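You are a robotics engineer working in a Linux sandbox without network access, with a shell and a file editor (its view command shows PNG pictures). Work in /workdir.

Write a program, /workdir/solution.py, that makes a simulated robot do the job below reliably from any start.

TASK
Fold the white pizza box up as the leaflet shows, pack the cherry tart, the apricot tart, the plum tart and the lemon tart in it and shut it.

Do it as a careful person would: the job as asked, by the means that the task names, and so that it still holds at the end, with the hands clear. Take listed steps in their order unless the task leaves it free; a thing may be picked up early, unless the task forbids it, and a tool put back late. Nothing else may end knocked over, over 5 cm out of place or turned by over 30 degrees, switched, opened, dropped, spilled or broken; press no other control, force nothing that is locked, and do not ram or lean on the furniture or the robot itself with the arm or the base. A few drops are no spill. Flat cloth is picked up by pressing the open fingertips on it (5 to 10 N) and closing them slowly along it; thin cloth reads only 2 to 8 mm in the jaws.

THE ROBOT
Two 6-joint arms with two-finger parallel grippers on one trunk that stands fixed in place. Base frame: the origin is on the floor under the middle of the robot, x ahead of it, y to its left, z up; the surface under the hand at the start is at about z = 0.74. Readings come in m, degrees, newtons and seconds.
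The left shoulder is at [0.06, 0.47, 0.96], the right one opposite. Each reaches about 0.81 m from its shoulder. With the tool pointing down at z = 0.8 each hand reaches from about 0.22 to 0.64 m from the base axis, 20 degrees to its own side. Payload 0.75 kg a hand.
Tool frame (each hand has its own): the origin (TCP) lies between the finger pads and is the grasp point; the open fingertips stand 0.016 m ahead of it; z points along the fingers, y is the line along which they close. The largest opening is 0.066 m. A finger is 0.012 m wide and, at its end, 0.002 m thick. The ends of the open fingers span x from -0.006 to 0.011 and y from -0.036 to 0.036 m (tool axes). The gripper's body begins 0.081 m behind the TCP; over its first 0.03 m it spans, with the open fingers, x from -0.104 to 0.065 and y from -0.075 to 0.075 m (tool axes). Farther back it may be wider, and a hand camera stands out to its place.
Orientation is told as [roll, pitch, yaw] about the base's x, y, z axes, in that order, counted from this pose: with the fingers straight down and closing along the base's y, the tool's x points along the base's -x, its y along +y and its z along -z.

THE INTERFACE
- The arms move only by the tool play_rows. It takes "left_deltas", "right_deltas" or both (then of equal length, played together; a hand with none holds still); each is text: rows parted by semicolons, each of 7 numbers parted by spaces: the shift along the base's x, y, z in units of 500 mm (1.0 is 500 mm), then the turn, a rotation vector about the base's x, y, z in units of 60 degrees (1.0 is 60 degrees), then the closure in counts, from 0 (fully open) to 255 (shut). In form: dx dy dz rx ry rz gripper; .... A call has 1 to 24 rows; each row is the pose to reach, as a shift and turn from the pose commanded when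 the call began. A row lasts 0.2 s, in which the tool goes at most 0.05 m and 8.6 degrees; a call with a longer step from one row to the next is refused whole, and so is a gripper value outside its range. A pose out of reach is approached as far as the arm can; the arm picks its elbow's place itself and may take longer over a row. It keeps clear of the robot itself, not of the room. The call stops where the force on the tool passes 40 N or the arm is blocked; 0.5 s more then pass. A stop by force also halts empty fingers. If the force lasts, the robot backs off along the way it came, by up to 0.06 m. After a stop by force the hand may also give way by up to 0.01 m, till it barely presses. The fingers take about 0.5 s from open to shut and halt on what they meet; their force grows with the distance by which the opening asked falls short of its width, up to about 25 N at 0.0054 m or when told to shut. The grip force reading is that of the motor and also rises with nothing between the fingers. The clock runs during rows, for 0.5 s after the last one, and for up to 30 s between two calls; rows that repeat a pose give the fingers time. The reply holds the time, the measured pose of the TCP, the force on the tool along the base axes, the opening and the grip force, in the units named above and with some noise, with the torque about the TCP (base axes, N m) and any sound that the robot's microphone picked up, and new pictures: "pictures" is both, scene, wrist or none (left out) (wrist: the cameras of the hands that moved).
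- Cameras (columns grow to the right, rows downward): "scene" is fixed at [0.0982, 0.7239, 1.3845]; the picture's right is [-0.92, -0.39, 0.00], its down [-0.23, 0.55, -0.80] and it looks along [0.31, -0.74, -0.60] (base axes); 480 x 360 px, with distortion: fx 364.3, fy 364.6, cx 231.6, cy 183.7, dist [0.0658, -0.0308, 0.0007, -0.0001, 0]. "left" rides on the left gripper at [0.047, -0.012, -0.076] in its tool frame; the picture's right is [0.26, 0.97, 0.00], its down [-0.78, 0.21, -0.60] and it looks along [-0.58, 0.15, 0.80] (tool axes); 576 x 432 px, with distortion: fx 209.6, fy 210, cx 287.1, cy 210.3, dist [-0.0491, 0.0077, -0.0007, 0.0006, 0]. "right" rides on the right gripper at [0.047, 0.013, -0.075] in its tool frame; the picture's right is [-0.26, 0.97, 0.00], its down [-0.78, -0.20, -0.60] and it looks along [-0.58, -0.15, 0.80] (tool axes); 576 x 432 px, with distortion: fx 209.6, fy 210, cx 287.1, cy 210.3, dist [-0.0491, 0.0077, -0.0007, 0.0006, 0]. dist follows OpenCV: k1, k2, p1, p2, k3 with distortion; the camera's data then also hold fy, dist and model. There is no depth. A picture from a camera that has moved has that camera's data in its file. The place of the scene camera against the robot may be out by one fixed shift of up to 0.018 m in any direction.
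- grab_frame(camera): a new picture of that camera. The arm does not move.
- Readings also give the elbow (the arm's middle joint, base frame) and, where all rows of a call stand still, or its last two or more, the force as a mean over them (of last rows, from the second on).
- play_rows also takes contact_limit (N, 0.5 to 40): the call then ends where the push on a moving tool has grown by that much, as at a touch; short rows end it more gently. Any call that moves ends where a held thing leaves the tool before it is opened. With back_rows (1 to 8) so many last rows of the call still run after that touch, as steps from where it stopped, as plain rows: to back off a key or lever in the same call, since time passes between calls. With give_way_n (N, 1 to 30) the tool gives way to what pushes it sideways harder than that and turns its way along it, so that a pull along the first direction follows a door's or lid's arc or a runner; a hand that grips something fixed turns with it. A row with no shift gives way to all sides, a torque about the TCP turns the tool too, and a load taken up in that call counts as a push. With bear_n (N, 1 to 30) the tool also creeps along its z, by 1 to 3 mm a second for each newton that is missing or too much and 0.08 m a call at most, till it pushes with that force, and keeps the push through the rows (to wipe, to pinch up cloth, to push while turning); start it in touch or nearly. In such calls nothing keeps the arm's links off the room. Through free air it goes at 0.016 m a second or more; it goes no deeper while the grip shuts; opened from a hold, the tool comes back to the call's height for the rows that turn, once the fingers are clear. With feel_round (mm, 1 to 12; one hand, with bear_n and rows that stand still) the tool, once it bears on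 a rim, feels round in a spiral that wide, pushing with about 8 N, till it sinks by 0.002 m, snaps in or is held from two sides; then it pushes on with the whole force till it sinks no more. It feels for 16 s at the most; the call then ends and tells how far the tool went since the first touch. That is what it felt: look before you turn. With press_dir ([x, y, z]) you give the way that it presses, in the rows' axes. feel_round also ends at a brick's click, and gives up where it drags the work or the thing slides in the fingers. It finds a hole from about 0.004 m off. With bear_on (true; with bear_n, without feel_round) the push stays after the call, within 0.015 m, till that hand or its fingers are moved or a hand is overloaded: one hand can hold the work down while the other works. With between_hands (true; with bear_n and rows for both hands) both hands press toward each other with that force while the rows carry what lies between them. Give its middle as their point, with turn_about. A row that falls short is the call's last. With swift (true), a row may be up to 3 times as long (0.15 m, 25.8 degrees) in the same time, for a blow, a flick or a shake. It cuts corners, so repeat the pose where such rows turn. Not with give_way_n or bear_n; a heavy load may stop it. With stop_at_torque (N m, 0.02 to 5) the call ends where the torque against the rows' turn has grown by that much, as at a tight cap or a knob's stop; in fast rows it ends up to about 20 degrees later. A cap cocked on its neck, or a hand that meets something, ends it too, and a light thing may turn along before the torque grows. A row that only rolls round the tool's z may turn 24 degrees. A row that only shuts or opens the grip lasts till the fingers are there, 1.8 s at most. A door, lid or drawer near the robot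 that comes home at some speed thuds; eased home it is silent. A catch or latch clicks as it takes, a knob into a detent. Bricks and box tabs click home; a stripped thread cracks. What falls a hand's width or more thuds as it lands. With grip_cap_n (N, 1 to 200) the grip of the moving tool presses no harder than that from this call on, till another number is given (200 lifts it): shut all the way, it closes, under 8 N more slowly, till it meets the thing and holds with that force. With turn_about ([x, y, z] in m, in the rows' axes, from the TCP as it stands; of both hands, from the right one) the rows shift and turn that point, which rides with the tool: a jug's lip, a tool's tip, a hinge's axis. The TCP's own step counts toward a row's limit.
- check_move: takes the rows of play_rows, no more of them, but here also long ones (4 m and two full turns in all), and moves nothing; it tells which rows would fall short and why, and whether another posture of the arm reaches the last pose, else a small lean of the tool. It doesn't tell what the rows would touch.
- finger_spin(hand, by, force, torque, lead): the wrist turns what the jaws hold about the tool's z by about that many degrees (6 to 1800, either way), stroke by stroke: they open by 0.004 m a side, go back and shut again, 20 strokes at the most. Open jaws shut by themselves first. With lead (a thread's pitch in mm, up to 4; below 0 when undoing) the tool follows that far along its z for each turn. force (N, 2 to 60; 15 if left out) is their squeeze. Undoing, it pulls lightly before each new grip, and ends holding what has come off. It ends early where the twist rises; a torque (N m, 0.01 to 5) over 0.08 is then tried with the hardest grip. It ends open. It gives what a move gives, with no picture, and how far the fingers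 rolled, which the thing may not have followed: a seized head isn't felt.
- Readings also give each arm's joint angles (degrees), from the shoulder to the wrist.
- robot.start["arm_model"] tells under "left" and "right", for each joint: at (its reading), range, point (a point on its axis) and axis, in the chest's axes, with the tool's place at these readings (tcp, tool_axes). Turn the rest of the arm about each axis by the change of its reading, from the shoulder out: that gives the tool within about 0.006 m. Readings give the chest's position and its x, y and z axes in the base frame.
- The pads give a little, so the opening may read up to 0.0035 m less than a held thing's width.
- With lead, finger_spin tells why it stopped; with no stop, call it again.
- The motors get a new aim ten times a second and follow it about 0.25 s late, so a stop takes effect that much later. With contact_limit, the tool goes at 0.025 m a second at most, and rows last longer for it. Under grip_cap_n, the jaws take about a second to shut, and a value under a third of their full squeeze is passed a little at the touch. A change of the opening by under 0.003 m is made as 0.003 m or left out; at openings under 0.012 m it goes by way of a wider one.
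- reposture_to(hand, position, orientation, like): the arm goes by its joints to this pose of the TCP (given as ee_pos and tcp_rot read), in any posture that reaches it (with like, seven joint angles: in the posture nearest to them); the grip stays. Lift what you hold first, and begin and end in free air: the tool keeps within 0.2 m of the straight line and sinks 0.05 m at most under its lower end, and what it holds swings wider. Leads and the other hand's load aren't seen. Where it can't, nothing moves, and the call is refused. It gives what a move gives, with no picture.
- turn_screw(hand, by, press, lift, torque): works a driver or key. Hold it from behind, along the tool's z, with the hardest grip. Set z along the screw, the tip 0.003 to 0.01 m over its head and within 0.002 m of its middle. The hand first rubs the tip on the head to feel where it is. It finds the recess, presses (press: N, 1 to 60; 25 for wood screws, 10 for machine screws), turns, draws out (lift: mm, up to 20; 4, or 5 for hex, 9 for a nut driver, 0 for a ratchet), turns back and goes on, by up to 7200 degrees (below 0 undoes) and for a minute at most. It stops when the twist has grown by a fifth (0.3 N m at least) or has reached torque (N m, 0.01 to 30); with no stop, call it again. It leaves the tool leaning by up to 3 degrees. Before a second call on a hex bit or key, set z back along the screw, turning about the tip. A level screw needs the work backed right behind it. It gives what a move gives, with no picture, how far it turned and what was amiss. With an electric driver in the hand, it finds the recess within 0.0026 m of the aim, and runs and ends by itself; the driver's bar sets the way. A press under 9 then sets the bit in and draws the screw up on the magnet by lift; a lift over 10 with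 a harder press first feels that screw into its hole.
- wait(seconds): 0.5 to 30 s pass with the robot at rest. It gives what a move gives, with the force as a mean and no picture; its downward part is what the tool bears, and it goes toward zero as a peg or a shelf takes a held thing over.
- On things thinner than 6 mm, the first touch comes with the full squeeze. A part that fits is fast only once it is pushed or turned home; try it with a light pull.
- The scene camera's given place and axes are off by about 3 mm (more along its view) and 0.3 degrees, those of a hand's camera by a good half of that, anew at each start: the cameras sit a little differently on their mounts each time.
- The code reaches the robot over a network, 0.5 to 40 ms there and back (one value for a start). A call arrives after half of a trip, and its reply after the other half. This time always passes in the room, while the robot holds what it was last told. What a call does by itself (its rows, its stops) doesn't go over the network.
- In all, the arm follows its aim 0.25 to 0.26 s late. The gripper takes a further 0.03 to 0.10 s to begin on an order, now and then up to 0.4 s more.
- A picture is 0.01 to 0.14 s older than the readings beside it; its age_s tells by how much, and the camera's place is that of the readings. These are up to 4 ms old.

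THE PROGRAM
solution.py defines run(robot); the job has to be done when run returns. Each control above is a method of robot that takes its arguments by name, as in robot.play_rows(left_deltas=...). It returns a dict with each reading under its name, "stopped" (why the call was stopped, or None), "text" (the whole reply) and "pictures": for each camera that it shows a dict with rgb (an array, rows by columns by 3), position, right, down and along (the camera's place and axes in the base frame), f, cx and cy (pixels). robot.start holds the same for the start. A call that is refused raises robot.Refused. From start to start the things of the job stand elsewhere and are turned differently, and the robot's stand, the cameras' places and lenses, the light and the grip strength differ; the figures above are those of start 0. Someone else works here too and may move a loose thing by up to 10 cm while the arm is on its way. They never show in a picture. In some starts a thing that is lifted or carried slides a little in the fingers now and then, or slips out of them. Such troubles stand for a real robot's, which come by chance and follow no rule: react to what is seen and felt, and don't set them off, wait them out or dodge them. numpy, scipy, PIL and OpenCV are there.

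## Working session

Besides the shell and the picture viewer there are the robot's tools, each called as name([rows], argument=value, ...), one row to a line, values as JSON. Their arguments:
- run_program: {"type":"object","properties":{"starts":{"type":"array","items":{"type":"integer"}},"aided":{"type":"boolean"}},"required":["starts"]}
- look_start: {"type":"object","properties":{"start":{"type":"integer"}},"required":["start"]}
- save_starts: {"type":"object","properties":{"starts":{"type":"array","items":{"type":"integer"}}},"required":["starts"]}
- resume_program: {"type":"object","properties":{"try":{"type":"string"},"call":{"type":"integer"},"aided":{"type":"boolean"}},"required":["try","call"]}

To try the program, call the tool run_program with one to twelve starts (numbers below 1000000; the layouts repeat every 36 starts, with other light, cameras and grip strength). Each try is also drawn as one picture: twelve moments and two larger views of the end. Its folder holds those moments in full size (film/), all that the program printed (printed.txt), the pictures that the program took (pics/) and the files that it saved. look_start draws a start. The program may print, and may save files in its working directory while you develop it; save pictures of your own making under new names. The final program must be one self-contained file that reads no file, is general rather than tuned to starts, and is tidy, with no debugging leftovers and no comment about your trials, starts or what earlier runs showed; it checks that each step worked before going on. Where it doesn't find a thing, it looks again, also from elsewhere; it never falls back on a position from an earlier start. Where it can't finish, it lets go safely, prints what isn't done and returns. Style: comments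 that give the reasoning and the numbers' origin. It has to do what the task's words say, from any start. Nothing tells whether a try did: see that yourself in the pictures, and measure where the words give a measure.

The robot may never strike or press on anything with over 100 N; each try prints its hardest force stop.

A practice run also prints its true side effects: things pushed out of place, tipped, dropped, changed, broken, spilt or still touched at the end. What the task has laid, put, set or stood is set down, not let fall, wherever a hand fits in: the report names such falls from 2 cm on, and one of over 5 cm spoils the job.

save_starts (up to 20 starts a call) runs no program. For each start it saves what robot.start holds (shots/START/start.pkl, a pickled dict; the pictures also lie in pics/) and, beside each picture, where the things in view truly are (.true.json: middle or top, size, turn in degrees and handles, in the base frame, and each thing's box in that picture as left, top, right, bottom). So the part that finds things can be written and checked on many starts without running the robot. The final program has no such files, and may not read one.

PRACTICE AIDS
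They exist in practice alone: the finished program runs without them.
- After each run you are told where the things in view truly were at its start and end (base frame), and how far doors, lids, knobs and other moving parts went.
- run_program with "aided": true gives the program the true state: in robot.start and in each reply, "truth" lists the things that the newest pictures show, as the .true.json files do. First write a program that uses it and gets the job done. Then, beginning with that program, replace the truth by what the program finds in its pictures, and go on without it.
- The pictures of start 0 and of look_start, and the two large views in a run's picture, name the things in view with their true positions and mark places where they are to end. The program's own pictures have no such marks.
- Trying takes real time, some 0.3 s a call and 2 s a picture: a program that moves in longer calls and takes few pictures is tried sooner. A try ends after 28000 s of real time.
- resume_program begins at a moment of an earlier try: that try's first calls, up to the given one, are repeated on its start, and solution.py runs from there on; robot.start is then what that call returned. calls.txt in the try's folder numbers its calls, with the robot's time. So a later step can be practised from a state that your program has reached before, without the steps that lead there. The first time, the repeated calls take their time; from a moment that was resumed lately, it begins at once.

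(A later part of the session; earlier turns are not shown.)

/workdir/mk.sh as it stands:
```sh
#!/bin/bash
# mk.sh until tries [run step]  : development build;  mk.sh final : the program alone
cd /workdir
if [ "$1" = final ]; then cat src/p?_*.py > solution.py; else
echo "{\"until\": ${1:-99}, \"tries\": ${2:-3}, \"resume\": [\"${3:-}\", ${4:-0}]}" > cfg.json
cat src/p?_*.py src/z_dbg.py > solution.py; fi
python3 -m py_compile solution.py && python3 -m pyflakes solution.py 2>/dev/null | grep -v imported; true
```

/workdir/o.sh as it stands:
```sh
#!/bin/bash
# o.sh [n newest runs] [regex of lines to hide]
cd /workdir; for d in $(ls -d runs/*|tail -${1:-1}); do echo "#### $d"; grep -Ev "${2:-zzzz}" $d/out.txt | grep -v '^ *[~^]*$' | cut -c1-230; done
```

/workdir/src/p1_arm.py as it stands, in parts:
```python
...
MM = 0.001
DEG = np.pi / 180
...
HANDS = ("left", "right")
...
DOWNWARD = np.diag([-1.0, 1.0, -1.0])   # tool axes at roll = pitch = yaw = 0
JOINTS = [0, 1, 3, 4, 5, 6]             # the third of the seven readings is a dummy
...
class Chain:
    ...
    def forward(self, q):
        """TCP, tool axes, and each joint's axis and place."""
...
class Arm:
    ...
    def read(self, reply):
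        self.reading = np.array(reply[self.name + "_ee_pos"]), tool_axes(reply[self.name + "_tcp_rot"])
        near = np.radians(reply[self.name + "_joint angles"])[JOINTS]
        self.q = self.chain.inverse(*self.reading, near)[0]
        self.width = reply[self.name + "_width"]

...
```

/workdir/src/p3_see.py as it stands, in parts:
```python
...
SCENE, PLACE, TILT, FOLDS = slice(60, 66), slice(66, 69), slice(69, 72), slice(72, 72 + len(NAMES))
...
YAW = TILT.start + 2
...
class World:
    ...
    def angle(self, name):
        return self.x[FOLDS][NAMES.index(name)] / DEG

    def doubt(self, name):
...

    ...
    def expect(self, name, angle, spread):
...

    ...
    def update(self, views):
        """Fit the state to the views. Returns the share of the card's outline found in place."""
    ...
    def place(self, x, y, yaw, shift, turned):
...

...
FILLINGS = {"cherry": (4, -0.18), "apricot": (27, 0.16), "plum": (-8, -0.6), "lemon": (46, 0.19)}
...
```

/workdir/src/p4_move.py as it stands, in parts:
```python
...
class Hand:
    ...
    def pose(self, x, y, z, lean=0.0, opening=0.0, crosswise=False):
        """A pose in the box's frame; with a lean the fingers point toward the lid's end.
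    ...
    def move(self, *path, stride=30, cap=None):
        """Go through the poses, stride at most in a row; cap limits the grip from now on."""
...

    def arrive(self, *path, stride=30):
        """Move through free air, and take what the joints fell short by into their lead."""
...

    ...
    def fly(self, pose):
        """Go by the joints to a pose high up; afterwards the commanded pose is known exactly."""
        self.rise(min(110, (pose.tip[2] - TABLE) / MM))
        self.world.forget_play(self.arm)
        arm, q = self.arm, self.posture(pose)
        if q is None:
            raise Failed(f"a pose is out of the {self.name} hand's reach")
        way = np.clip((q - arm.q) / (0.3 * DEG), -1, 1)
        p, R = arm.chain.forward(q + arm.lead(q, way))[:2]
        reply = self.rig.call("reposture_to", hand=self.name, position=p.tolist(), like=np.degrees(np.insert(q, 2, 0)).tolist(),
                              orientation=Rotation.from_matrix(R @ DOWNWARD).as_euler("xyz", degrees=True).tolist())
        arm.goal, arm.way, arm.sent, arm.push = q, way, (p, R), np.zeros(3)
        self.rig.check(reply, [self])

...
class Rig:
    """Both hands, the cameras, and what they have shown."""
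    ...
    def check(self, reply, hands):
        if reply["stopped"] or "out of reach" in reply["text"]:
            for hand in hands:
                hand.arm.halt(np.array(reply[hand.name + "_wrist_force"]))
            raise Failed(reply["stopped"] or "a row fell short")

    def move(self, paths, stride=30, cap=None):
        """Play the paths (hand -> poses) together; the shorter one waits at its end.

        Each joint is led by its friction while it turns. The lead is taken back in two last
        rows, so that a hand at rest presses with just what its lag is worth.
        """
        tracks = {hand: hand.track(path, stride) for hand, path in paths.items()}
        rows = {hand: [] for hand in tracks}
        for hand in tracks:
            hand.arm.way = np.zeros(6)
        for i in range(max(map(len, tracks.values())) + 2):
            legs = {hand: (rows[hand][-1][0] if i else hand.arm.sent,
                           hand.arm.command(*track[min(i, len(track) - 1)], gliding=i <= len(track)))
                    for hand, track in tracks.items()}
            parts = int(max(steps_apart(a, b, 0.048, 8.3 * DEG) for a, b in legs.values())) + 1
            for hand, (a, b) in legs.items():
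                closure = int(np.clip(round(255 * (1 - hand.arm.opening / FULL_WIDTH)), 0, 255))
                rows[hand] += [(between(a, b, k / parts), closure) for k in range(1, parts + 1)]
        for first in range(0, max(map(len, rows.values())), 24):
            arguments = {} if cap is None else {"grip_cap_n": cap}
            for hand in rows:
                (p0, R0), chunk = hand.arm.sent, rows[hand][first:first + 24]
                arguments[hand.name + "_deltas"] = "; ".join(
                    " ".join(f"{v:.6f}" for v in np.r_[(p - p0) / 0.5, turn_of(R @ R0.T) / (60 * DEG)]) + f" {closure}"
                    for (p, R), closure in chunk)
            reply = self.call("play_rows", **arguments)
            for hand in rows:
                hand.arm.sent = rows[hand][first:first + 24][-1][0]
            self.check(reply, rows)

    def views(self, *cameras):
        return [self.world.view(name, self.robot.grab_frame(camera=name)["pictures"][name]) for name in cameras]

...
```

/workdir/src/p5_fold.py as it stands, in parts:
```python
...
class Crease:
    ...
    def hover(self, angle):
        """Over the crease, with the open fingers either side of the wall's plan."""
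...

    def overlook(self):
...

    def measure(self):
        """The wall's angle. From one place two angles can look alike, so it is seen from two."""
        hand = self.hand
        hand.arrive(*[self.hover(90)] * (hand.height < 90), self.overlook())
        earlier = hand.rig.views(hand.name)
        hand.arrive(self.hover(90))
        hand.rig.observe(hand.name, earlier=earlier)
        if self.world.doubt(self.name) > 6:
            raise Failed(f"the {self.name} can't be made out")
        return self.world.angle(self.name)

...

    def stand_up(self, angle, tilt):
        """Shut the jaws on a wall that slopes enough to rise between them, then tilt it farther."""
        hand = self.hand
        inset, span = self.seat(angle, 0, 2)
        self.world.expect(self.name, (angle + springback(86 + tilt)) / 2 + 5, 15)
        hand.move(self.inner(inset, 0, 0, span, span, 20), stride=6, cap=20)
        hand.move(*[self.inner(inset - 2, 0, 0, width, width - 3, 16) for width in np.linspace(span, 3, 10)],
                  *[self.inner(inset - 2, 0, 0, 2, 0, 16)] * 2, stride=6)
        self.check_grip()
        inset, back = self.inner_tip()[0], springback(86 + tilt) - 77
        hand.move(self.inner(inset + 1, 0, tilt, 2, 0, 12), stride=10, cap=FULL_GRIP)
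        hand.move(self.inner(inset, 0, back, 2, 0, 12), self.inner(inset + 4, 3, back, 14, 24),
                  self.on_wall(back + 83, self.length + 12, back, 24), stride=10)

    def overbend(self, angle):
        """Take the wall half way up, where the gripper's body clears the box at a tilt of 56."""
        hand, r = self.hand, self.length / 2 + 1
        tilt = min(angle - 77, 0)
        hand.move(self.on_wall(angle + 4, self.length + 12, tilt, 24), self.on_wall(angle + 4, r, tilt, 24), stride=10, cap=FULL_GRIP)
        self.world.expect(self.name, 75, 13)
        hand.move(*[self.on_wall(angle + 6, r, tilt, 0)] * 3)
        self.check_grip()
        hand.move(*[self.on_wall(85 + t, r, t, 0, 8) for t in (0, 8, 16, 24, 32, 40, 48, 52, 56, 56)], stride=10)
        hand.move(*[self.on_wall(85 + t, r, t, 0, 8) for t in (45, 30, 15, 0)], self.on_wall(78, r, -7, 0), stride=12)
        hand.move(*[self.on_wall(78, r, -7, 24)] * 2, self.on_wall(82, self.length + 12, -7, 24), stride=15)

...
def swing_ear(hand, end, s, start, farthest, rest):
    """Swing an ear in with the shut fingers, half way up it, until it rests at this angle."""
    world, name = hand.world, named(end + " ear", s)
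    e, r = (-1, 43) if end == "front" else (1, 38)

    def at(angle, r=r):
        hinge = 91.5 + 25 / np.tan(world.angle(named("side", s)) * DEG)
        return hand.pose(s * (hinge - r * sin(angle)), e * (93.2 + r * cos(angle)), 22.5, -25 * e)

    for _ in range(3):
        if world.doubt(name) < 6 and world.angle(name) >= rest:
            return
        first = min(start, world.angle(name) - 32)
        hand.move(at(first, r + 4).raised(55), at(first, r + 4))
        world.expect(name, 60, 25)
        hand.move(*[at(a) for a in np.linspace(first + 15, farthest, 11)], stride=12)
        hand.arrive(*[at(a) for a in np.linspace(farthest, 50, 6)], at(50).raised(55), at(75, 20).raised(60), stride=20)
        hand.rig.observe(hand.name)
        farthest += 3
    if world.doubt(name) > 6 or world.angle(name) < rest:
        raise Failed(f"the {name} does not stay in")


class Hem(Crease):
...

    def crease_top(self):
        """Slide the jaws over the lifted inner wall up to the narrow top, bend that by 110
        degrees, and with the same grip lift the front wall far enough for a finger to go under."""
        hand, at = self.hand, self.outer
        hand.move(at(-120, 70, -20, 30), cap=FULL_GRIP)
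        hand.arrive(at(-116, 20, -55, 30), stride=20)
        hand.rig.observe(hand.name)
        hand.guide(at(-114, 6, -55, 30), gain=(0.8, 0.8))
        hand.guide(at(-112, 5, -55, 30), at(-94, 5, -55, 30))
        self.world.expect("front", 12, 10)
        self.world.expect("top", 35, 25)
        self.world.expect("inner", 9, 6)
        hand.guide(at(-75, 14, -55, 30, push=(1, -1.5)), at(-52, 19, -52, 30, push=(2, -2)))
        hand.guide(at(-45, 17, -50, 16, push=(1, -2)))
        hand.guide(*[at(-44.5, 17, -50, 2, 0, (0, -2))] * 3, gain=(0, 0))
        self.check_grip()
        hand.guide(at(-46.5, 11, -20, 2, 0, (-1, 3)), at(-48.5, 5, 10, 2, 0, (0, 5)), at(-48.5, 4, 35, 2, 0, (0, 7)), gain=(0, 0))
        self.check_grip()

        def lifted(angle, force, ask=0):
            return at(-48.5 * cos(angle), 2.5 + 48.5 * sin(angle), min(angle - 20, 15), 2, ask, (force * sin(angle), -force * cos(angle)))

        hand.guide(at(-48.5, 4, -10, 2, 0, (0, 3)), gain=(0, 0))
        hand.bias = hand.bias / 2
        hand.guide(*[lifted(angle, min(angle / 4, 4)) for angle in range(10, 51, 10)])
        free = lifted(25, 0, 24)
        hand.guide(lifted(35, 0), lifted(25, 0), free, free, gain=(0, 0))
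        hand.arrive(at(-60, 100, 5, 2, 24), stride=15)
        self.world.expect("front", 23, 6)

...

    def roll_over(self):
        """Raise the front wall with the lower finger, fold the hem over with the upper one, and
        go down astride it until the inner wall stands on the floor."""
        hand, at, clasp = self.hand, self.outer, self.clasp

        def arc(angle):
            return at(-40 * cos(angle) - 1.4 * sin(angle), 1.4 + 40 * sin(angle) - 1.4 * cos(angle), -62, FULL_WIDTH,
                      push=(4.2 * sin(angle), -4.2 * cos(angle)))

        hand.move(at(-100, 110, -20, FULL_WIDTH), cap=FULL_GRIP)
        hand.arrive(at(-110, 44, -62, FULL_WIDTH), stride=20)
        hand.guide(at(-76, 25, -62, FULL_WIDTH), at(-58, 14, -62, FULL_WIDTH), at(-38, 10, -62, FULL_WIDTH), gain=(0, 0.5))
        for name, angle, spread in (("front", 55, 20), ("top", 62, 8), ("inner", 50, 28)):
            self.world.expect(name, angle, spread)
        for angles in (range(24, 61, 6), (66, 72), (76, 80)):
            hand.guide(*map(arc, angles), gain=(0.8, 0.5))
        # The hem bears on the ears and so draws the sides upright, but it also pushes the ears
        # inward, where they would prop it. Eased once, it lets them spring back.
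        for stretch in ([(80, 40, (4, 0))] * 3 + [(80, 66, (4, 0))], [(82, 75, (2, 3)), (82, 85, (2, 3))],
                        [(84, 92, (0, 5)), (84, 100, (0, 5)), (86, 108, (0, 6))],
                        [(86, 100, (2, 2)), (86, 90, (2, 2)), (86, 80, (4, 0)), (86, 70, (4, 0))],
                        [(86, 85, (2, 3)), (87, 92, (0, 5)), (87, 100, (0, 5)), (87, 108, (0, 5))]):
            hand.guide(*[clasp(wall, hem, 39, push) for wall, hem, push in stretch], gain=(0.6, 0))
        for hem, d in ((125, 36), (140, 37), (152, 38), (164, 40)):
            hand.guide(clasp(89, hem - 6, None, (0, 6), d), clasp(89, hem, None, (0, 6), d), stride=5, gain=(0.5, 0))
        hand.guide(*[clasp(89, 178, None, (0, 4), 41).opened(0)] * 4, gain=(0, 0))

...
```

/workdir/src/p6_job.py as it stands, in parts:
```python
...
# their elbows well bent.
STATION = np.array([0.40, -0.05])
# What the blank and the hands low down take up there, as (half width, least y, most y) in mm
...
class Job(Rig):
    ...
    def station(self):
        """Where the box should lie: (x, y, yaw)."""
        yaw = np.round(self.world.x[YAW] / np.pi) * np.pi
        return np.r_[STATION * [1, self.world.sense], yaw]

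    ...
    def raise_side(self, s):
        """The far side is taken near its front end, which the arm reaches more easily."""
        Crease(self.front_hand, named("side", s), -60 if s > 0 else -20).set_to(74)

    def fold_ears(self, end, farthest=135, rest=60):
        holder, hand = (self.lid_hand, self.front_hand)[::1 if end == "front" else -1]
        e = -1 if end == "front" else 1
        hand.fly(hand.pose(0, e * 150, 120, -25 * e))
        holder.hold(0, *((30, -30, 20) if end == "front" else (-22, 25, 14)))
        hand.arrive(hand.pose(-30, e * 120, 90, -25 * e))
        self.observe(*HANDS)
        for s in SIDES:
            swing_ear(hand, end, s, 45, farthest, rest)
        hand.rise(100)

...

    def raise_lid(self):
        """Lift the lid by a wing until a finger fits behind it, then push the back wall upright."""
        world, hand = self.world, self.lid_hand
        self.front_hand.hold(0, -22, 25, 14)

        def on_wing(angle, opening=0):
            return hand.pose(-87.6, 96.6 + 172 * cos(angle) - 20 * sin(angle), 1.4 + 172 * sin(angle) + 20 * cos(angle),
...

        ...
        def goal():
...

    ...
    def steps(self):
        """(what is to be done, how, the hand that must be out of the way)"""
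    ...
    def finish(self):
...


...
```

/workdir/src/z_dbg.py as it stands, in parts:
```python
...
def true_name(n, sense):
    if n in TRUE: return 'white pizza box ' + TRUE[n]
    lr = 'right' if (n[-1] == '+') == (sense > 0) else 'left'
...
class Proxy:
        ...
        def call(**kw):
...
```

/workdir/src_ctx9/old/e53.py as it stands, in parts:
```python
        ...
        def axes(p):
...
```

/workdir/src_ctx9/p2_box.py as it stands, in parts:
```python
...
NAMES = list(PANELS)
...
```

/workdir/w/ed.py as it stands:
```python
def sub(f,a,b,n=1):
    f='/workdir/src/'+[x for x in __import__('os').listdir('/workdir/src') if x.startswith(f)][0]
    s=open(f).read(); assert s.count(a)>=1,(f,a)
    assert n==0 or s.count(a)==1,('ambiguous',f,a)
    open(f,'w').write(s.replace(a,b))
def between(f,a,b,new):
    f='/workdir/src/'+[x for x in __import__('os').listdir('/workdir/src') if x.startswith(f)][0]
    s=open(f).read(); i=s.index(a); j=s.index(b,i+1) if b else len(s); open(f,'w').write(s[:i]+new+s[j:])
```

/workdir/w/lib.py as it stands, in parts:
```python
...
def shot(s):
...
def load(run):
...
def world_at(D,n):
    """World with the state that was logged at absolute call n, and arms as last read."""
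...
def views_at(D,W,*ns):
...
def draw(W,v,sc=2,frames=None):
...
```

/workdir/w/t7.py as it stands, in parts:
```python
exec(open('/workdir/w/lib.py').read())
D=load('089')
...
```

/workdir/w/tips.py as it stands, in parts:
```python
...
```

```bash
cd /workdir && python3 - <<'E'
exec(open('w/ed.py').read())
sub('p5',"""        hand.arrive(*[self.hover(90)] * (hand.height < 90), self.overlook())
""","""        if hand.height < 90:
            hand.move(self.hover(90), stride=15)
        hand.arrive(self.overlook())
""")
E
cat > w/mock.py <<'E'
exec(open('/workdir/w/lib.py').read())
import traceback, collections
class Robot:
    class Refused(Exception): pass
    def __init__(s,S):
        s.start=S; s.t=0; s.n=0; s.q={}; s.w={h:.066 for h in HANDS}; s.worst=collections.defaultdict(lambda:[999,999,999]); s.held={h:0 for h in HANDS}
    def where(s): return [f.name for f in traceback.extract_stack()]
    def reply(s,**k):
        s.n+=1; r=dict(stopped=None,text='',time=s.t,**k); st=[n for n in s.where() if n not in('reply','where','play_rows','reposture_to','call','move','arrive','guide','fly','rise')]
        for h,a in s.job.world.arms.items():
            q=s.q.get(h,a.q); p,R=a.chain.forward(q)[:2]
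            r.update({h+'_ee_pos':p,h+'_tcp_rot':Rotation.from_matrix(R@DOWNWARD).as_euler('xyz',degrees=True),h+'_joint angles':np.degrees(np.insert(q,2,0)),h+'_width':s.w[h],h+'_wrist_force':[0,0,0]})
        A=[s.job.world.arms[h].chain.forward(s.q.get(h,s.job.world.arms[h].q)) for h in HANDS]
        pts=[np.vstack([np.linspace(f[0],f[3][4],8),np.linspace(f[3][4],f[3][2],8)]) for f in A]
        gap=np.linalg.norm(pts[0][2:,None]-pts[1][None,2:],axis=2).min()/MM
        for h in s.moved:
            w=s.worst[(s.step,st[-1],h[0])]; w[0]=min(w[0],s.q[h][2]/DEG); w[1]=min(w[1],s.q[h][4]/DEG); w[2]=min(w[2],gap)
        return r
    def play_rows(s,**k):
        st=s.where(); s.moved=[h for h in HANDS if h+'_deltas' in k]
        for h in s.moved:
            rows=np.array([r.split() for r in k[h+'_deltas'].split(';')],float); a=s.job.world.arms[h]
            assert len(rows)<=24; z=np.vstack([np.zeros(7),rows]); assert np.linalg.norm(np.diff(z[:,:3],axis=0),axis=1).max()<=0.1
            s.q[h]=a.goal.copy(); w=.066*(1-rows[-1,6]/255)
            if w>0.02: s.held[h]=0
            if rows[-1,6]==255:
                for f,v in (('bite',46),('stand_up',2.5),('overbend',2.5),('crease_top',2.5),('raise_lid',2.5),('roll_over',8.5),('pick',47)):
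                    if st[-1-[x in ('where','play_rows','call','move','arrive','guide') for x in st[::-1]].index(False)]==f and s.w[h]>0.001: s.held[h]=v*MM
                w=s.held[h]
            s.w[h]=w
        s.t+=0.2*len(rows)+0.5
        return s.reply(heard='click' if 'lock' in st else None)
    def reposture_to(s,hand,**k):
        s.moved=[hand]; s.q[hand]=np.radians(k['like'])[JOINTS]; s.t+=1.7; return s.reply()
SEQ=collections.defaultdict(lambda:iter([0,23,37,69,77,88]))
SEQ['flap']=iter([0,23,37,50]); SEQ['inner']=iter([0,12])
PICS=[0]
def observe(self,*cams,earlier=(),**k):
    W=self.world; PICS[0]+=len(cams); st=traceback.extract_stack(); names=[f.name for f in st]
    if 'measure' in names:
        n=sys._getframe(1).f_locals['self'].name; W.expect(n,next(SEQ[n]),1)
    for n in NAMES[1:]:
        if W.doubt(n)>5:
            v=W.angle(n)
            if 'ear' in n: v=74 if self.robot.step<10 else 89
            if n=='top' and v<50: v=59
            if n=='lid' and v>70: v=94
            W.expect(n,v,1)
    return []
def views(self,*cams): PICS[0]+=len(cams); return [None]*len(cams)
def note(self,views):
    for n,p in self.true_tarts.items(): self.tarts[n]=(p,2*MM)
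Rig.observe=observe; Rig.views=views; Rig.note_tarts=note
_put=Job.put
def put(self,hand,name,pose,*a):
    _put(self,hand,name,pose,*a); self.true_tarts[name]=(pose.tip-pose.axes[:,2]*[1,1,0]*8*MM)[:2]; print('   put',name,hand.name,self.true_tarts[name])
Job.put=put
for s in sys.argv[2:]:
    S,T=shot(s); R=Robot(S); J=R.job=Job(R); W=J.world; b=T['white pizza box']; PICS[0]=0
    for n in list(SEQ):
        del SEQ[n]
    SEQ['flap']=iter([0,23,37,50]); SEQ['inner']=iter([0,12])
    W.place(*b['centre'][:2],b['yaw']*DEG,1,1)
    J.true_tarts={n:np.array(T[n+' tart']['centre'][:2]) for n in FILLINGS if n+' tart' in T}
    for n,d in zip(FILLINGS,((.4,.42),(.5,-.42),(.55,.4),(.35,-.5))): J.true_tarts.setdefault(n,np.array(d))
    find_tarts=lambda v,level=0:{n:(p,MM) for n,p in J.true_tarts.items()}
    note(J,0); print('START',s,W.x[PLACE][:2],b['yaw'],J.true_tarts)
    for k,(what,step) in enumerate(J.steps()):
        if k==0: continue
        R.step=k
        try: step()
        except Failed as e: print('FAILED',k,what,e); print(''.join(traceback.format_tb(e.__traceback__)[-4:-2]))
    J.finish()
    print('calls',R.n,'t',R.t,'pics',PICS)
    lim=float(sys.argv[1])
    for k,v in R.worst.items():
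        if v[0]<lim or v[1]<8 or v[2]<170: print('  ',k,np.round(v))
E
python3 w/mock.py 55 8
```

```text
START 8 [ 0.41 -0.12] -2.0 {'cherry': array([0.36, 0.39]), 'apricot': array([ 0.45, -0.41]), 'plum': array([0.54, 0.39]), 'lemon': array([ 0.56, -0.46])}
   put apricot right [ 0.5  -0.39]
FAILED 4 raising the sides a pose is out of the right hand's reach
  File "parts", line 1171, in overbend
  File "parts", line 894, in move

   put cherry left [ 0.44 -0.01]
   put apricot right [ 0.43 -0.08]
   put plum left [ 0.37 -0.01]
   put lemon right [ 0.37 -0.08]
calls 466 t 904.2000000000007 pics [116]
   (3, 'set_to', 'r') [ 35.  70. 536.]
   (3, 'measure', 'r') [ 39.  65. 537.]
   (3, 'seat', 'r') [ 38.  72. 550.]
   (3, 'bite', 'r') [ 38.  36. 546.]
   (3, 'stand_up', 'r') [ 43.  37. 543.]
   (3, 'overbend', 'r') [ 34.  44. 546.]
   (4, 'bite', 'r') [ 47.  47. 513.]
   (4, 'stand_up', 'r') [ 44.  50. 519.]
   (5, 'swing_ear', 'l') [ 60.  22. 167.]
   (7, 'measure', 'r') [ 80.  52. 159.]
   (7, 'bite', 'r') [ 74.  42. 149.]
   (7, 'crease_top', 'r') [ 70.  38. 133.]
   (7, 'roll_over', 'r') [ 85.  37. 151.]
   (7, 'lock', 'r') [ 87.  52. 160.]
   (7, 'press_home', 'r') [ 84.  58. 167.]
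   (7, 'unhold', 'l') [ 73.  47. 155.]
   (11, 'swing_ear', 'l') [ 56.  29. 163.]
   (13, 'pack', 'l') [ 52.  57. 455.]
   (13, 'put', 'l') [ 53.  53. 456.]
```

```bash
cd /workdir && python3 - <<'E'
exec(open('w/ed.py').read())
sub('p6',"""STATION = np.array([0.40, -0.05])""","""STATION = np.array([0.395, -0.05, -6 * DEG])""")
sub('p6',"""        yaw = np.round(self.world.x[YAW] / np.pi) * np.pi
        return np.r_[STATION * [1, self.world.sense], yaw]""","""        sense = self.world.sense
        return STATION * [1, sense, sense] + [0, 0, np.round(self.world.x[YAW] / np.pi) * np.pi]""")
sub('p6',"-60 if s > 0 else -20","-78 if s > 0 else -70")
sub('p6',"The far side is taken near its front end, which the arm reaches more easily.","A side is taken near its front end, which the arm reaches more easily.")
E
python3 w/mock.py 62 8 7 | cut -c1-200
```

```text
START 8 [ 0.41 -0.12] -2.0 {'cherry': array([0.36, 0.39]), 'apricot': array([ 0.45, -0.41]), 'plum': array([0.54, 0.39]), 'lemon': array([ 0.56, -0.46])}
   put cherry left [ 0.43 -0.02]
   put apricot right [ 0.42 -0.08]
   put plum left [ 0.37 -0.01]
   put lemon right [ 0.36 -0.08]
calls 461 t 899.700000000001 pics [116]
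   (3, 'set_to', 'r') [ 54.  66. 555.]
   (3, 'measure', 'r') [ 57.  62. 556.]
   (3, 'seat', 'r') [ 56.  65. 576.]
   (3, 'bite', 'r') [ 56.  37. 568.]
   (3, 'stand_up', 'r') [ 59.  41. 570.]
   (3, 'overbend', 'r') [ 53.  48. 574.]
   (4, 'overbend', 'r') [ 56.  43. 561.]
   (5, 'fold_ears', 'l') [ 57.  45. 220.]
   (5, 'swing_ear', 'l') [ 48.  26. 167.]
   (7, 'measure', 'r') [ 83.  50. 159.]
   (7, 'bite', 'r') [ 76.  39. 149.]
   (7, 'crease_top', 'r') [ 71.  34. 133.]
   (7, 'roll_over', 'r') [ 88.  31. 151.]
   (7, 'lock', 'r') [ 90.  50. 160.]
   (7, 'press_home', 'r') [ 87.  56. 167.]
   (7, 'unhold', 'l') [ 71.  51. 155.]
   (8, 'set_to', 'l') [ 57.  63. 620.]
   (8, 'measure', 'l') [ 60.  59. 623.]
   (8, 'seat', 'l') [ 58.  63. 628.]
   (8, 'bite', 'l') [ 58.  22. 625.]
   (8, 'stand_up', 'l') [ 61.  29. 623.]
   (8, 'overbend', 'l') [ 55.  39. 624.]
   (9, 'overbend', 'l') [ 58.  32. 650.]
   (11, 'fold_ears', 'l') [ 59.  45. 219.]
   (11, 'swing_ear', 'l') [ 49.  33. 163.]
   (13, 'pack', 'l') [ 51.  57. 451.]
   (13, 'put', 'l') [ 52.  54. 452.]
START 7 [0.47 0.01] -176.0 {'cherry': array([0.4 , 0.38]), 'apricot': array([ 0.3 , -0.55]), 'plum': array([0.54, 0.28]), 'lemon': array([ 0.26, -0.22])}
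   put cherry left [0.46 0.38]
   put apricot right [ 0.35 -0.52]
   put plum left [0.55 0.31]
   put lemon right [ 0.37 -0.42]
   put cherry left [0.42 0.08]
   put apricot right [0.43 0.02]
   put plum left [0.36 0.08]
   put lemon right [0.37 0.01]
calls 504 t 973.200000000001 pics [124]
   (3, 'set_to', 'l') [ 54.  66. 555.]
   (3, 'measure', 'l') [ 57.  62. 556.]
   (3, 'seat', 'l') [ 56.  65. 576.]
   (3, 'bite', 'l') [ 56.  37. 568.]
   (3, 'stand_up', 'l') [ 59.  41. 570.]
   (3, 'overbend', 'l') [ 53.  48. 574.]
   (4, 'overbend', 'l') [ 56.  43. 561.]
   (5, 'fold_ears', 'r') [ 57.  45. 220.]
   (5, 'swing_ear', 'r') [ 48.  26. 167.]
   (7, 'measure', 'l') [ 83.  50. 160.]
   (7, 'bite', 'l') [ 76.  39. 149.]
   (7, 'crease_top', 'l') [ 71.  34. 133.]
   (7, 'roll_over', 'l') [ 88.  31. 151.]
   (7, 'lock', 'l') [ 90.  50. 160.]
   (7, 'press_home', 'l') [ 87.  56. 167.]
   (7, 'unhold', 'r') [ 71.  51. 155.]
   (8, 'set_to', 'r') [ 57.  63. 620.]
   (8, 'measure', 'r') [ 60.  59. 623.]
   (8, 'seat', 'r') [ 58.  63. 628.]
   (8, 'bite', 'r') [ 58.  22. 625.]
   (8, 'stand_up', 'r') [ 61.  29. 623.]
   (8, 'overbend', 'r') [ 54.  39. 624.]
   (9, 'overbend', 'r') [ 58.  32. 650.]
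   (11, 'fold_ears', 'r') [ 59.  45. 219.]
   (11, 'swing_ear', 'r') [ 49.  33. 163.]
   (14, 'pick', 'r') [143.   8. 907.]
   (14, 'pack', 'r') [ 51.  58. 375.]
   (14, 'put', 'r') [ 52.  54. 375.]
```

```bash
cd /workdir && python3 - <<'E'
exec(open('w/ed.py').read())
sub('p5',"""e, r = (-1, 43) if end == "front" else (1, 38)""","""e, r, lean = (-1, 43, 25) if end == "front" else (1, 38, -32)""")
sub('p5',"22.5, -25 * e)","22.5, lean)")
sub('p6',"hand.pose(0, e * 150, 120, -25 * e)","hand.pose(0, e * 150, 120, -28 * e)")
sub('p6',"hand.pose(-30, e * 120, 90, -25 * e)","hand.pose(-30, e * 120, 90, -28 * e)")
E
python3 w/mock.py 56 8 | cut -c1-200;  ./mk.sh 99 2
```

```text
START 8 [ 0.41 -0.12] -2.0 {'cherry': array([0.36, 0.39]), 'apricot': array([ 0.45, -0.41]), 'plum': array([0.54, 0.39]), 'lemon': array([ 0.56, -0.46])}
   put cherry left [ 0.43 -0.02]
   put apricot right [ 0.42 -0.08]
   put plum left [ 0.37 -0.01]
   put lemon right [ 0.36 -0.08]
calls 461 t 899.700000000001 pics [116]
   (3, 'set_to', 'r') [ 54.  66. 555.]
   (3, 'seat', 'r') [ 56.  65. 576.]
   (3, 'bite', 'r') [ 56.  37. 568.]
   (3, 'overbend', 'r') [ 53.  48. 574.]
   (5, 'swing_ear', 'l') [ 54.  26. 173.]
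   (7, 'measure', 'r') [ 83.  50. 159.]
   (7, 'bite', 'r') [ 76.  39. 149.]
   (7, 'crease_top', 'r') [ 71.  34. 133.]
   (7, 'roll_over', 'r') [ 88.  31. 151.]
   (7, 'lock', 'r') [ 90.  50. 160.]
   (7, 'press_home', 'r') [ 87.  56. 167.]
   (7, 'unhold', 'l') [ 71.  51. 155.]
   (8, 'overbend', 'l') [ 55.  39. 624.]
   (11, 'swing_ear', 'l') [ 56.  30. 169.]
   (13, 'pack', 'l') [ 51.  57. 451.]
   (13, 'put', 'l') [ 52.  54. 452.]
```

run_program(starts=[8], aided=true)

```text
start 8: the program ran to its end; ended at 449 s after 280 calls; force stops 2, the hardest at 40 N; side effects: none; picture: runs/092_start8/film.png
truly, at the start (base frame, m): white pizza box middle [0.41, -0.125, 0.741], turned -2.0 degrees; cherry tart middle [0.361, 0.388, 0.751], turned -47.0 degrees; white pizza box inside top [0.41, -0.123, 0.743], turned -2.0 degrees; apricot tart middle [0.45, -0.415, 0.751], turned 57.0 degrees; plum tart middle [0.538, 0.393, 0.751], turned 169.0 degrees; lemon tart middle [0.56, -0.455, 0.751], turned -56.0 degrees; white pizza box inner wall middle [0.403, -0.3, 0.741], turned to 0.0 degrees (shut 90.0, open 0.0); white pizza box wall top middle [0.404, -0.273, 0.741], turned to -0.0 degrees (shut 90.0, open 0.0); white pizza box front wall middle [0.405, -0.246, 0.741], turned to -0.0 degrees (shut 90.0, open 0.0); white pizza box right front ear middle [0.52, -0.252, 0.741], turned to -0.0 degrees (shut 90.0, open 0.0); white pizza box left front ear middle [0.289, -0.243, 0.741], turned to -0.0 degrees (shut 90.0, open 0.0); white pizza box left back ear middle [0.299, -0.001, 0.741], turned to 0.0 degrees (shut 90.0, open 0.0); white pizza box left lid wing middle [0.313, 0.118, 0.741], turned to 0.0 degrees (shut 90.0, open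 0.0); white pizza box back wall middle [0.414, -0.004, 0.741], turned to -0.0 degrees (shut 90.0, open 0.0); white pizza box lid middle [0.418, 0.111, 0.741], turned to 0.0 degrees (shut 90.0, open 0.0); white pizza box right side middle [0.525, -0.129, 0.741], turned to 0.0 degrees (shut 90.0, open 0.0)
truly, at the end (base frame, m): white pizza box middle [0.416, -0.061, 0.741], turned -6.0 degrees; cherry tart middle [0.361, 0.388, 0.751], turned -47.0 degrees; white pizza box inside top [0.416, -0.06, 0.743], turned -6.0 degrees; apricot tart middle [0.45, -0.415, 0.751], turned 57.0 degrees; plum tart middle [0.538, 0.393, 0.751], turned 169.0 degrees; lemon tart middle [0.56, -0.455, 0.751], turned -56.0 degrees; white pizza box right front ear middle [0.477, -0.168, 0.773], turned to 76.5 degrees (shut 90.0, open 0.0); white pizza box wall top middle [0.4, -0.209, 0.742], turned to 0.4 degrees (shut 90.0, open 0.0); white pizza box inner wall middle [0.398, -0.236, 0.742], turned to 0.0 degrees (shut 90.0, open 0.0); white pizza box front wall middle [0.403, -0.182, 0.741], turned to -0.0 degrees (shut 90.0, open 0.0); white pizza box left front ear middle [0.334, -0.154, 0.773], turned to 75.0 degrees (shut 90.0, open 0.0); white pizza box right back ear middle [0.501, 0.031, 0.772], turned to 73.2 degrees (shut 90.0, open 0.0); white pizza box right side middle [0.514, -0.072, 0.764], turned to 71.3 degrees (shut 90.0, open 0.0); white pizza box left back ear middle [0.353, 0.046, 0.772], turned to 73.8 degrees (shut 90.0, open 0.0); white pizza box back wall middle [0.428, 0.059, 0.742], turned to 0.0 degrees (shut 90.0, open 0.0); white pizza box left side middle [0.318, -0.051, 0.765], turned to 72.6 degrees (shut 90.0, open 0.0)
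truly, parts that move: white pizza box inner wall turns from 90 (shut) to 0 (open) degrees: 0 at the start, -0.1 to 0.1 on the way, 0 at the end; white pizza box wall top turns from 90 (shut) to 0 (open) degrees: -0 at the start, -0 to 0.8 on the way, 0.4 at the end; white pizza box front wall turns from 90 (shut) to 0 (open) degrees: -0 at the start, -0.1 to 0.7 on the way, -0 at the end; white pizza box right front ear turns from 90 (shut) to 0 (open) degrees: -0 at the start, -7.8 to 147.7 on the way, 76.5 at the end; white pizza box left front ear turns from 90 (shut) to 0 (open) degrees: -0 at the start, -8.8 to 145.2 on the way, 75 at the end; white pizza box left back ear turns from 90 (shut) to 0 (open) degrees: 0 at the start, -8.9 to 144.1 on the way, 73.8 at the end; white pizza box left lid wing turns from 90 (shut) to 0 (open) degrees: 0 at the start, 0 to 0.4 on the way, 0.3 at the end; white pizza box back wall turns from 90 (shut) to 0 (open) degrees: -0 at the start, -0.3 to 0.1 on the way, 0 at the end
```

```bash
cd /workdir; ./o.sh | tail -n +8
```

```text
   tips right True [-0.6 -0.  -0.7] -> [ 1.2  1.  -3.1]
   tips left True [0.1 0.2 0.1] -> [ 0.8  2.1 -3.6]
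== STEP 2 placing the blank call 10 t10 real 8 level 0.0 0.0
17   centre/observe lr q0.65 box 410 -118 -1.8 err -0.2 6.8 0.2 play 0.09
24   centre/observe slr q0.68 box 403 -68 -3.6 err -2.8 7.5 0.4 play 0.21
29   centre/observe lr q0.81 box 405 -68 -3.7 err -1.3 8.4 0.3 play 0.13
36   centre/observe slr q0.72 box 398 -56 -5.0 err -2.8 7.7 -0.0 play 0.17
41   centre/observe lr q0.74 box 400 -56 -4.9 err -1.4 8.5 0.1 play 0.08
48   centre/observe slr q0.70 box 395 -52 -5.8 err -2.5 8.3 0.2 play 0.16
== STEP 3 raising the sides call 48 t48 real 34 level 0.0 0.0
54   measure/observe rr q0.68 box 394 -52 -5.9 err -3.0 8.4 0.1 play 0.14
68   measure/observe rr q0.19 box 396 -55 -6.0 err -15.7 12.8 -3.0 side+=15.0~16(2.0) play 0.18
While raising the sides: the box is not where it was.
78   <module>/find_box_again slr q0.74 box 408 -59 -2.6 err -4.0 9.1 0.4 side+=13.4~3(?2.0) play 0.34
78   <module>/find_box_again slr q0.66 box 411 -60 -2.6 err -1.1 7.6 0.4 side+=15.9~3(?2.0) play 0.27
84   measure/observe rr q0.44 box 409 -58 -2.7 err -3.5 10.5 0.3 side+=8.7~1(2.0) play 0.19
100   measure/observe rr q0.56 box 406 -58 -3.5 err -3.1 10.3 0.5 side+=27.9~1(25.2) play 0.20
116   measure/observe rr q0.46 box 401 -56 -4.6 err -2.4 9.8 0.4 side+=44.5~1(42.5) play 0.26
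128   measure/observe rr q0.55 box 396 -56 -5.7 err -4.0 9.3 0.3 side+=68.8~0(68.2) play 0.20
138   measure/observe rr q0.51 box 400 -59 -6.4 err -4.3 10.1 -0.4 side+=77.0~0(76.6) play 0.19
== STEP 4 raising the sides call 139 t205 real 116 level 0.0 0.3
144   measure/observe rr q0.60 box 397 -60 -6.2 err -6.8 8.7 -0.2 play 0.30
160   measure/observe rr q0.70 box 403 -57 -6.1 err -6.9 8.7 -0.1 side-=17.0~1(17.9) play 0.29
176   measure/observe rr q0.64 box 406 -54 -6.1 err -6.3 9.0 0.9 side-=36.7~1(37.5) play 0.28
188   measure/observe rr q0.54 box 409 -53 -6.2 err -6.1 9.3 -0.2 side-=67.2~0(67.7) play 0.26
198   measure/observe rr q0.50 box 406 -54 -6.2 err -6.6 9.1 -0.2 side-=76.5~1(76.6) play 0.25
== STEP 5 folding the back ears in call 199 t316 real 169 level 0.0 1.4
207   fold_ears/observe lr q0.50 box 408 -55 -6.5 err -5.4 8.5 -0.5 play 0.24
211   swing_ear/observe l q0.44 box 407 -55 -7.1 err -6.5 7.9 -1.1 be-=76.0~2(74.1) play 0.21
215   swing_ear/observe l q0.80 box 409 -56 -6.4 err -3.9 6.5 -0.4 be+=73.5~1(73.4) play 0.23
== STEP 6 folding the front ears in call 216 t344 real 185 level 0.0 1.4
225   fold_ears/observe lr q0.54 box 410 -56 -6.3 err -4.1 8.3 -0.3 play 0.15
229   swing_ear/observe r q0.53 box 411 -56 -6.6 err -3.2 7.7 -0.6 fe-=78.3~2(75.1) play 0.14
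233   swing_ear/observe r q0.44 box 412 -55 -6.4 err -2.1 8.8 -0.4 fe+=76.8~1(76.7) play 0.14
== STEP 7 folding and locking the front wall call 233 t374 real 205 level 0.0 1.4
239   measure/observe rr q0.55 box 410 -55 -6.4 err -4.0 9.4 -0.4 play 0.13
245 STOPPED ['set_to', 'bite'] stopped in row 5 (right hand): the force on the tool passed its limit at 40 N (the readings are from after the
While folding and locking the front wall: stopped in row 5 (right hand): the force on the tool passed its limit at 40 N (the readings are from after the stop); the commanded pose is now the measured one.
259   <module>/find_box_again slr q0.73 box 410 -54 -6.2 err -4.1 7.8 -0.2 inner=4.8~2(-0.0) play 0.10
259   <module>/find_box_again slr q0.76 box 410 -54 -6.2 err -3.8 7.5 -0.2 inner=7.8~2(-0.0) play 0.13
268   measure/observe rr q0.60 box 411 -54 -6.1 err -4.1 8.8 -0.1 play 0.12
274 STOPPED ['set_to', 'bite'] stopped in row 5 (right hand): the force on the tool passed its limit at 40 N (the readings are from after the
While folding and locking the front wall: stopped in row 5 (right hand): the force on the tool passed its limit at 40 N (the readings are from after the stop); the commanded pose is now the measured one.
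GAVE UP
```

```bash
cd /workdir && python3 w/tips.py 092 r 55-62 85-94 145-153 240-245 269-274 | cut -c1-150
```

```text
55 seat  r ( 143.9  -78.4  12.5) (  83.9  -78.4  15.3) w60.1 z[-3  0] F[-14 -14   0] miss[ 0.4 -0.4  0.1] L0.0 
56 seat  r ( 142.8  -79.2  -0.3) (  82.7  -79.2   2.5) w60.1 z[-3  0] F[-14 -14   6] miss[-0.7 -1.2 -0.6] L0.0 
57 seat  r ( 137.0  -78.8   0.5) (  89.1  -78.7   2.5) w48.0 z[-2  0] F[-14 -14   4] miss[-0.4 -0.7  0. ] L-0.3 
58 bite  r ( 137.2  -78.8  -0.2) (  89.3  -78.6   2.0) w48.0 z[-3  0] F[ 5  1 24] miss[ 0.2 -0.7 -0.6] L-0.3 
59 bite  r ( 137.0  -78.8  -0.2) (  89.0  -78.6   2.1) w48.0 z[-3  0] F[-7 -8 21] miss[-0.  -0.7 -0.5] L-0.3 
60 bite  r ( 135.1  -78.4  13.6) (  88.9  -78.3   2.9) w47.4 z[13  0] F[ 3  0 21] miss[-0.4 -0.3  0.3] L-0.3 
61 bite  r ( 113.1  -78.5   9.3) (  97.3  -78.4   3.1) w17.0 z[21  0] F[-2 -1 18] miss[-5.7 -0.4 -5.2] L-0.3 
62 bite  r ( 152.1  -78.7   7.3) (  94.8  -78.6   7.3) w57.3 z[0 0] F[-14 -13   1] miss[ 0.2 -0.6  1.8] L-0.3 
85 seat  r ( 143.5  -80.4  10.4) (  83.4  -80.2  13.3) w60.1 z[-3  0] F[-16 -12  -1] miss[ 0.  -2.3 -1.6] L-0.3 
86 seat  r ( 143.6  -79.6   2.9) (  84.4  -79.2   5.5) w59.2 z[-3  0] F[-19 -16   9] miss[ 0.6 -1.4  2.7] L-0.3 
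87 seat  r ( 138.1  -78.8   3.1) (  90.2  -78.6   5.1) w48.0 z[-2  0] F[21 15  7] miss[ 0.7 -0.7 -0.3] L2.7 
88 bite  r ( 137.8  -78.9   2.7) (  90.1  -78.6   4.8) w47.7 z[-3  0] F[-16 -15  23] miss[-0.1 -0.7 -0.7] L2.7 
89 bite  r ( 138.0  -78.7   2.7) (  92.1  -78.4   4.7) w45.9 z[-2  0] F[ 1  0 22] miss[ 1.  -0.6 -0.7] L2.7 
90 bite  r ( 136.4  -77.7  15.8) (  91.6  -77.6   5.7) w45.9 z[13  0] F[13 10 24] miss[-0.4  0.3  0.1] L2.7 
91 bite  r ( 133.7  -76.7  23.2) (  91.6  -76.6   6.4) w45.3 z[22  0] F[ 9  9 23] miss[-0.3  1.3  0.7] L2.7 
92 bite  r ( 130.6  -76.2  27.9) (  91.4  -76.1   7.1) w44.3 z[28  0] F[-1 -2 19] miss[-0.6  1.9  1.4] L2.7 
93 bite  r ( 116.2  -74.5  41.8) (  88.6  -74.2   7.2) w44.3 z[51  1] F[-3 -4 18] miss[-2.7  3.7  1.5] L2.7 
94 bite  r ( 135.7  -77.8  36.9) (  84.7  -77.7   9.3) w58.0 z[28  0] F[ 0 -1  0] miss[-1.   0.2  0.9] L2.7 
145 seat  r ( -84.5  -71.9  12.6) (-144.3  -72.0  10.2) w59.8 z[2 0] F[ 3  6 -1] miss[-0.9 -1.9 -2.6] L0.3 
146 seat  r ( -83.9  -73.2   4.0) (-143.4  -72.5   1.5) w59.5 z[2 0] F[ 1  3 17] miss[-0.2 -2.9  0.7] L0.3 
147 seat  r ( -88.2  -70.6   4.3) (-137.5  -70.2   2.0) w49.3 z[3 0] F[-2 -1  8] miss[ 0.6 -0.4  0.2] L1.2 
148 bite  r ( -88.4  -70.6   4.0) (-137.6  -70.2   1.9) w49.3 z[3 0] F[-3 -4 21] miss[-0.8 -0.4  0. ] L1.2 
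149 bite  r ( -88.4  -70.5   4.2) (-137.4  -70.2   1.9) w49.0 z[3 0] F[ 0  2 18] miss[-0.7 -0.4  0.1] L1.2 
150 bite  r ( -88.4  -70.4   4.4) (-135.6  -70.1  15.0) w48.4 z[-13   0] F[-5 -9 21] miss[ 0.3 -0.3  0.2] L1.2 
151 bite  r ( -91.0  -70.0   5.0) (-132.1  -69.8  21.5) w44.3 z[-22   0] F[-5 -6 22] miss[-0.7  0.1  0.2] L1.2 
152 bite  r ( -90.7  -70.0   5.3) (-129.8  -69.8  26.1) w44.3 z[-28   0] F[-10 -13  20] miss[0.3 0.1 1.3] L1.2 
153 bite  r ( -89.6  -69.6   5.5) (-117.2  -69.4  40.2) w44.3 z[-52   1] F[-5 -7 19] miss[1.  0.5 1.4] L1.2 
240 seat  r (   0.5 -204.8  12.1) (   0.6 -144.8  14.5) w60.1 z[0 2] F[-1 -1 -2] miss[ 0.6 -1.6 -1.8] L1.4 
241 seat  r (  -2.1 -205.8   1.7) (  -2.8 -146.3   3.9) w59.5 z[-1  2] F[-6 -6  8] miss[-2.5 -2.9 -0.3] L1.4 
242 seat  r (  -2.1 -197.7   1.8) (  -2.3 -149.8   3.7) w48.0 z[0 2] F[-5 -5  7] miss[-2.2 -0.6 -0.1] L1.1 
243 bite  r (  -2.0 -197.6   1.4) (  -2.2 -149.6   3.4) w48.0 z[0 2] F[-5 -4 24] miss[-2.1 -0.1 -0.5] L1.1 
244 bite  r (  -1.9 -197.3   1.4) (  -2.1 -149.7   3.4) w47.7 z[0 2] F[-4 -2 24] miss[-2.   0.1 -0.5] L1.1 
245 bite  r (  -1.0 -198.0   9.1) (  -1.5 -149.5   4.3) w48.7 z[-1 -6] F[6 6 3] miss[-1.3 -0.8 -2.6] L1.1 stopped in row 5 (right hand):
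269 seat  r (  -0.7 -205.0  11.1) (  -0.9 -145.8  13.3) w59.2 z[0 2] F[ 1  1 -3] miss[-0.8 -2.2 -2.6] L1.1 
270 seat  r (  -3.3 -205.9   2.0) (  -3.6 -147.6   4.1) w58.3 z[-1  2] F[-8 -8 10] miss[-3.5 -3.5  0.2] L1.1 
271 seat  r (  -2.8 -197.5   2.4) (  -2.9 -149.9   4.6) w47.7 z[0 3] F[-6 -4  4] miss[-2.8 -0.5  0.4] L1.3 
272 bite  r (  -2.7 -197.4   1.9) (  -2.8 -149.8   4.2) w47.7 z[0 3] F[-11  -8  20] miss[-2.8  0.1 -0. ] L1.3 
273 bite  r (  -2.3 -197.1   1.8) (  -2.4 -149.8   4.1) w47.4 z[0 3] F[-4 -2 20] miss[-2.4  0.2 -0.1] L1.3 
274 bite  r (  -1.2 -198.8   9.3) (  -1.5 -147.7   4.9) w51.2 z[ 0 -5] F[ 6  6 -1] miss[-1.4 -0.4 -2.4] L1.3 stopped in row 5 (right hand):
```

```bash
cd /workdir && cat > w/ov.py <<'E'
exec(open('/workdir/w/lib.py').read())
# ov.py RUN scale cols call[@statecall] ... : marks drawn with the state logged after the fit
D=load(sys.argv[1]); sc=float(sys.argv[2]); cols=int(sys.argv[3]); ims=[]
for a in sys.argv[4:]:
    n,_,m=a.partition('@'); n=int(n); W=world_at(D,n); i=n-D['base']
    k=int(m)-D['base']-1 if m else next(k for k in range(i,len(D['log'])) if D['log'][k]['name']!='grab_frame')
    W.x[:]=D['log'][k]['state']['x']
    for v in views_at(D,W,n):
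        im=draw(W,v,sc); im=cv2.resize(im,(int(576*sc),int(432*sc))); cv2.putText(im,a,(3,14),0,0.5,(0,255,255),1); ims.append(im)
while len(ims)%cols: ims.append(ims[0]*0)
cv2.imwrite('/workdir/w/a.png',np.vstack([np.hstack(ims[i:i+cols]) for i in range(0,len(ims),cols)]))
E
python3 w/ov.py 092 1.6 2 114@117 116 196@199 198
```

```text
(no output)
```

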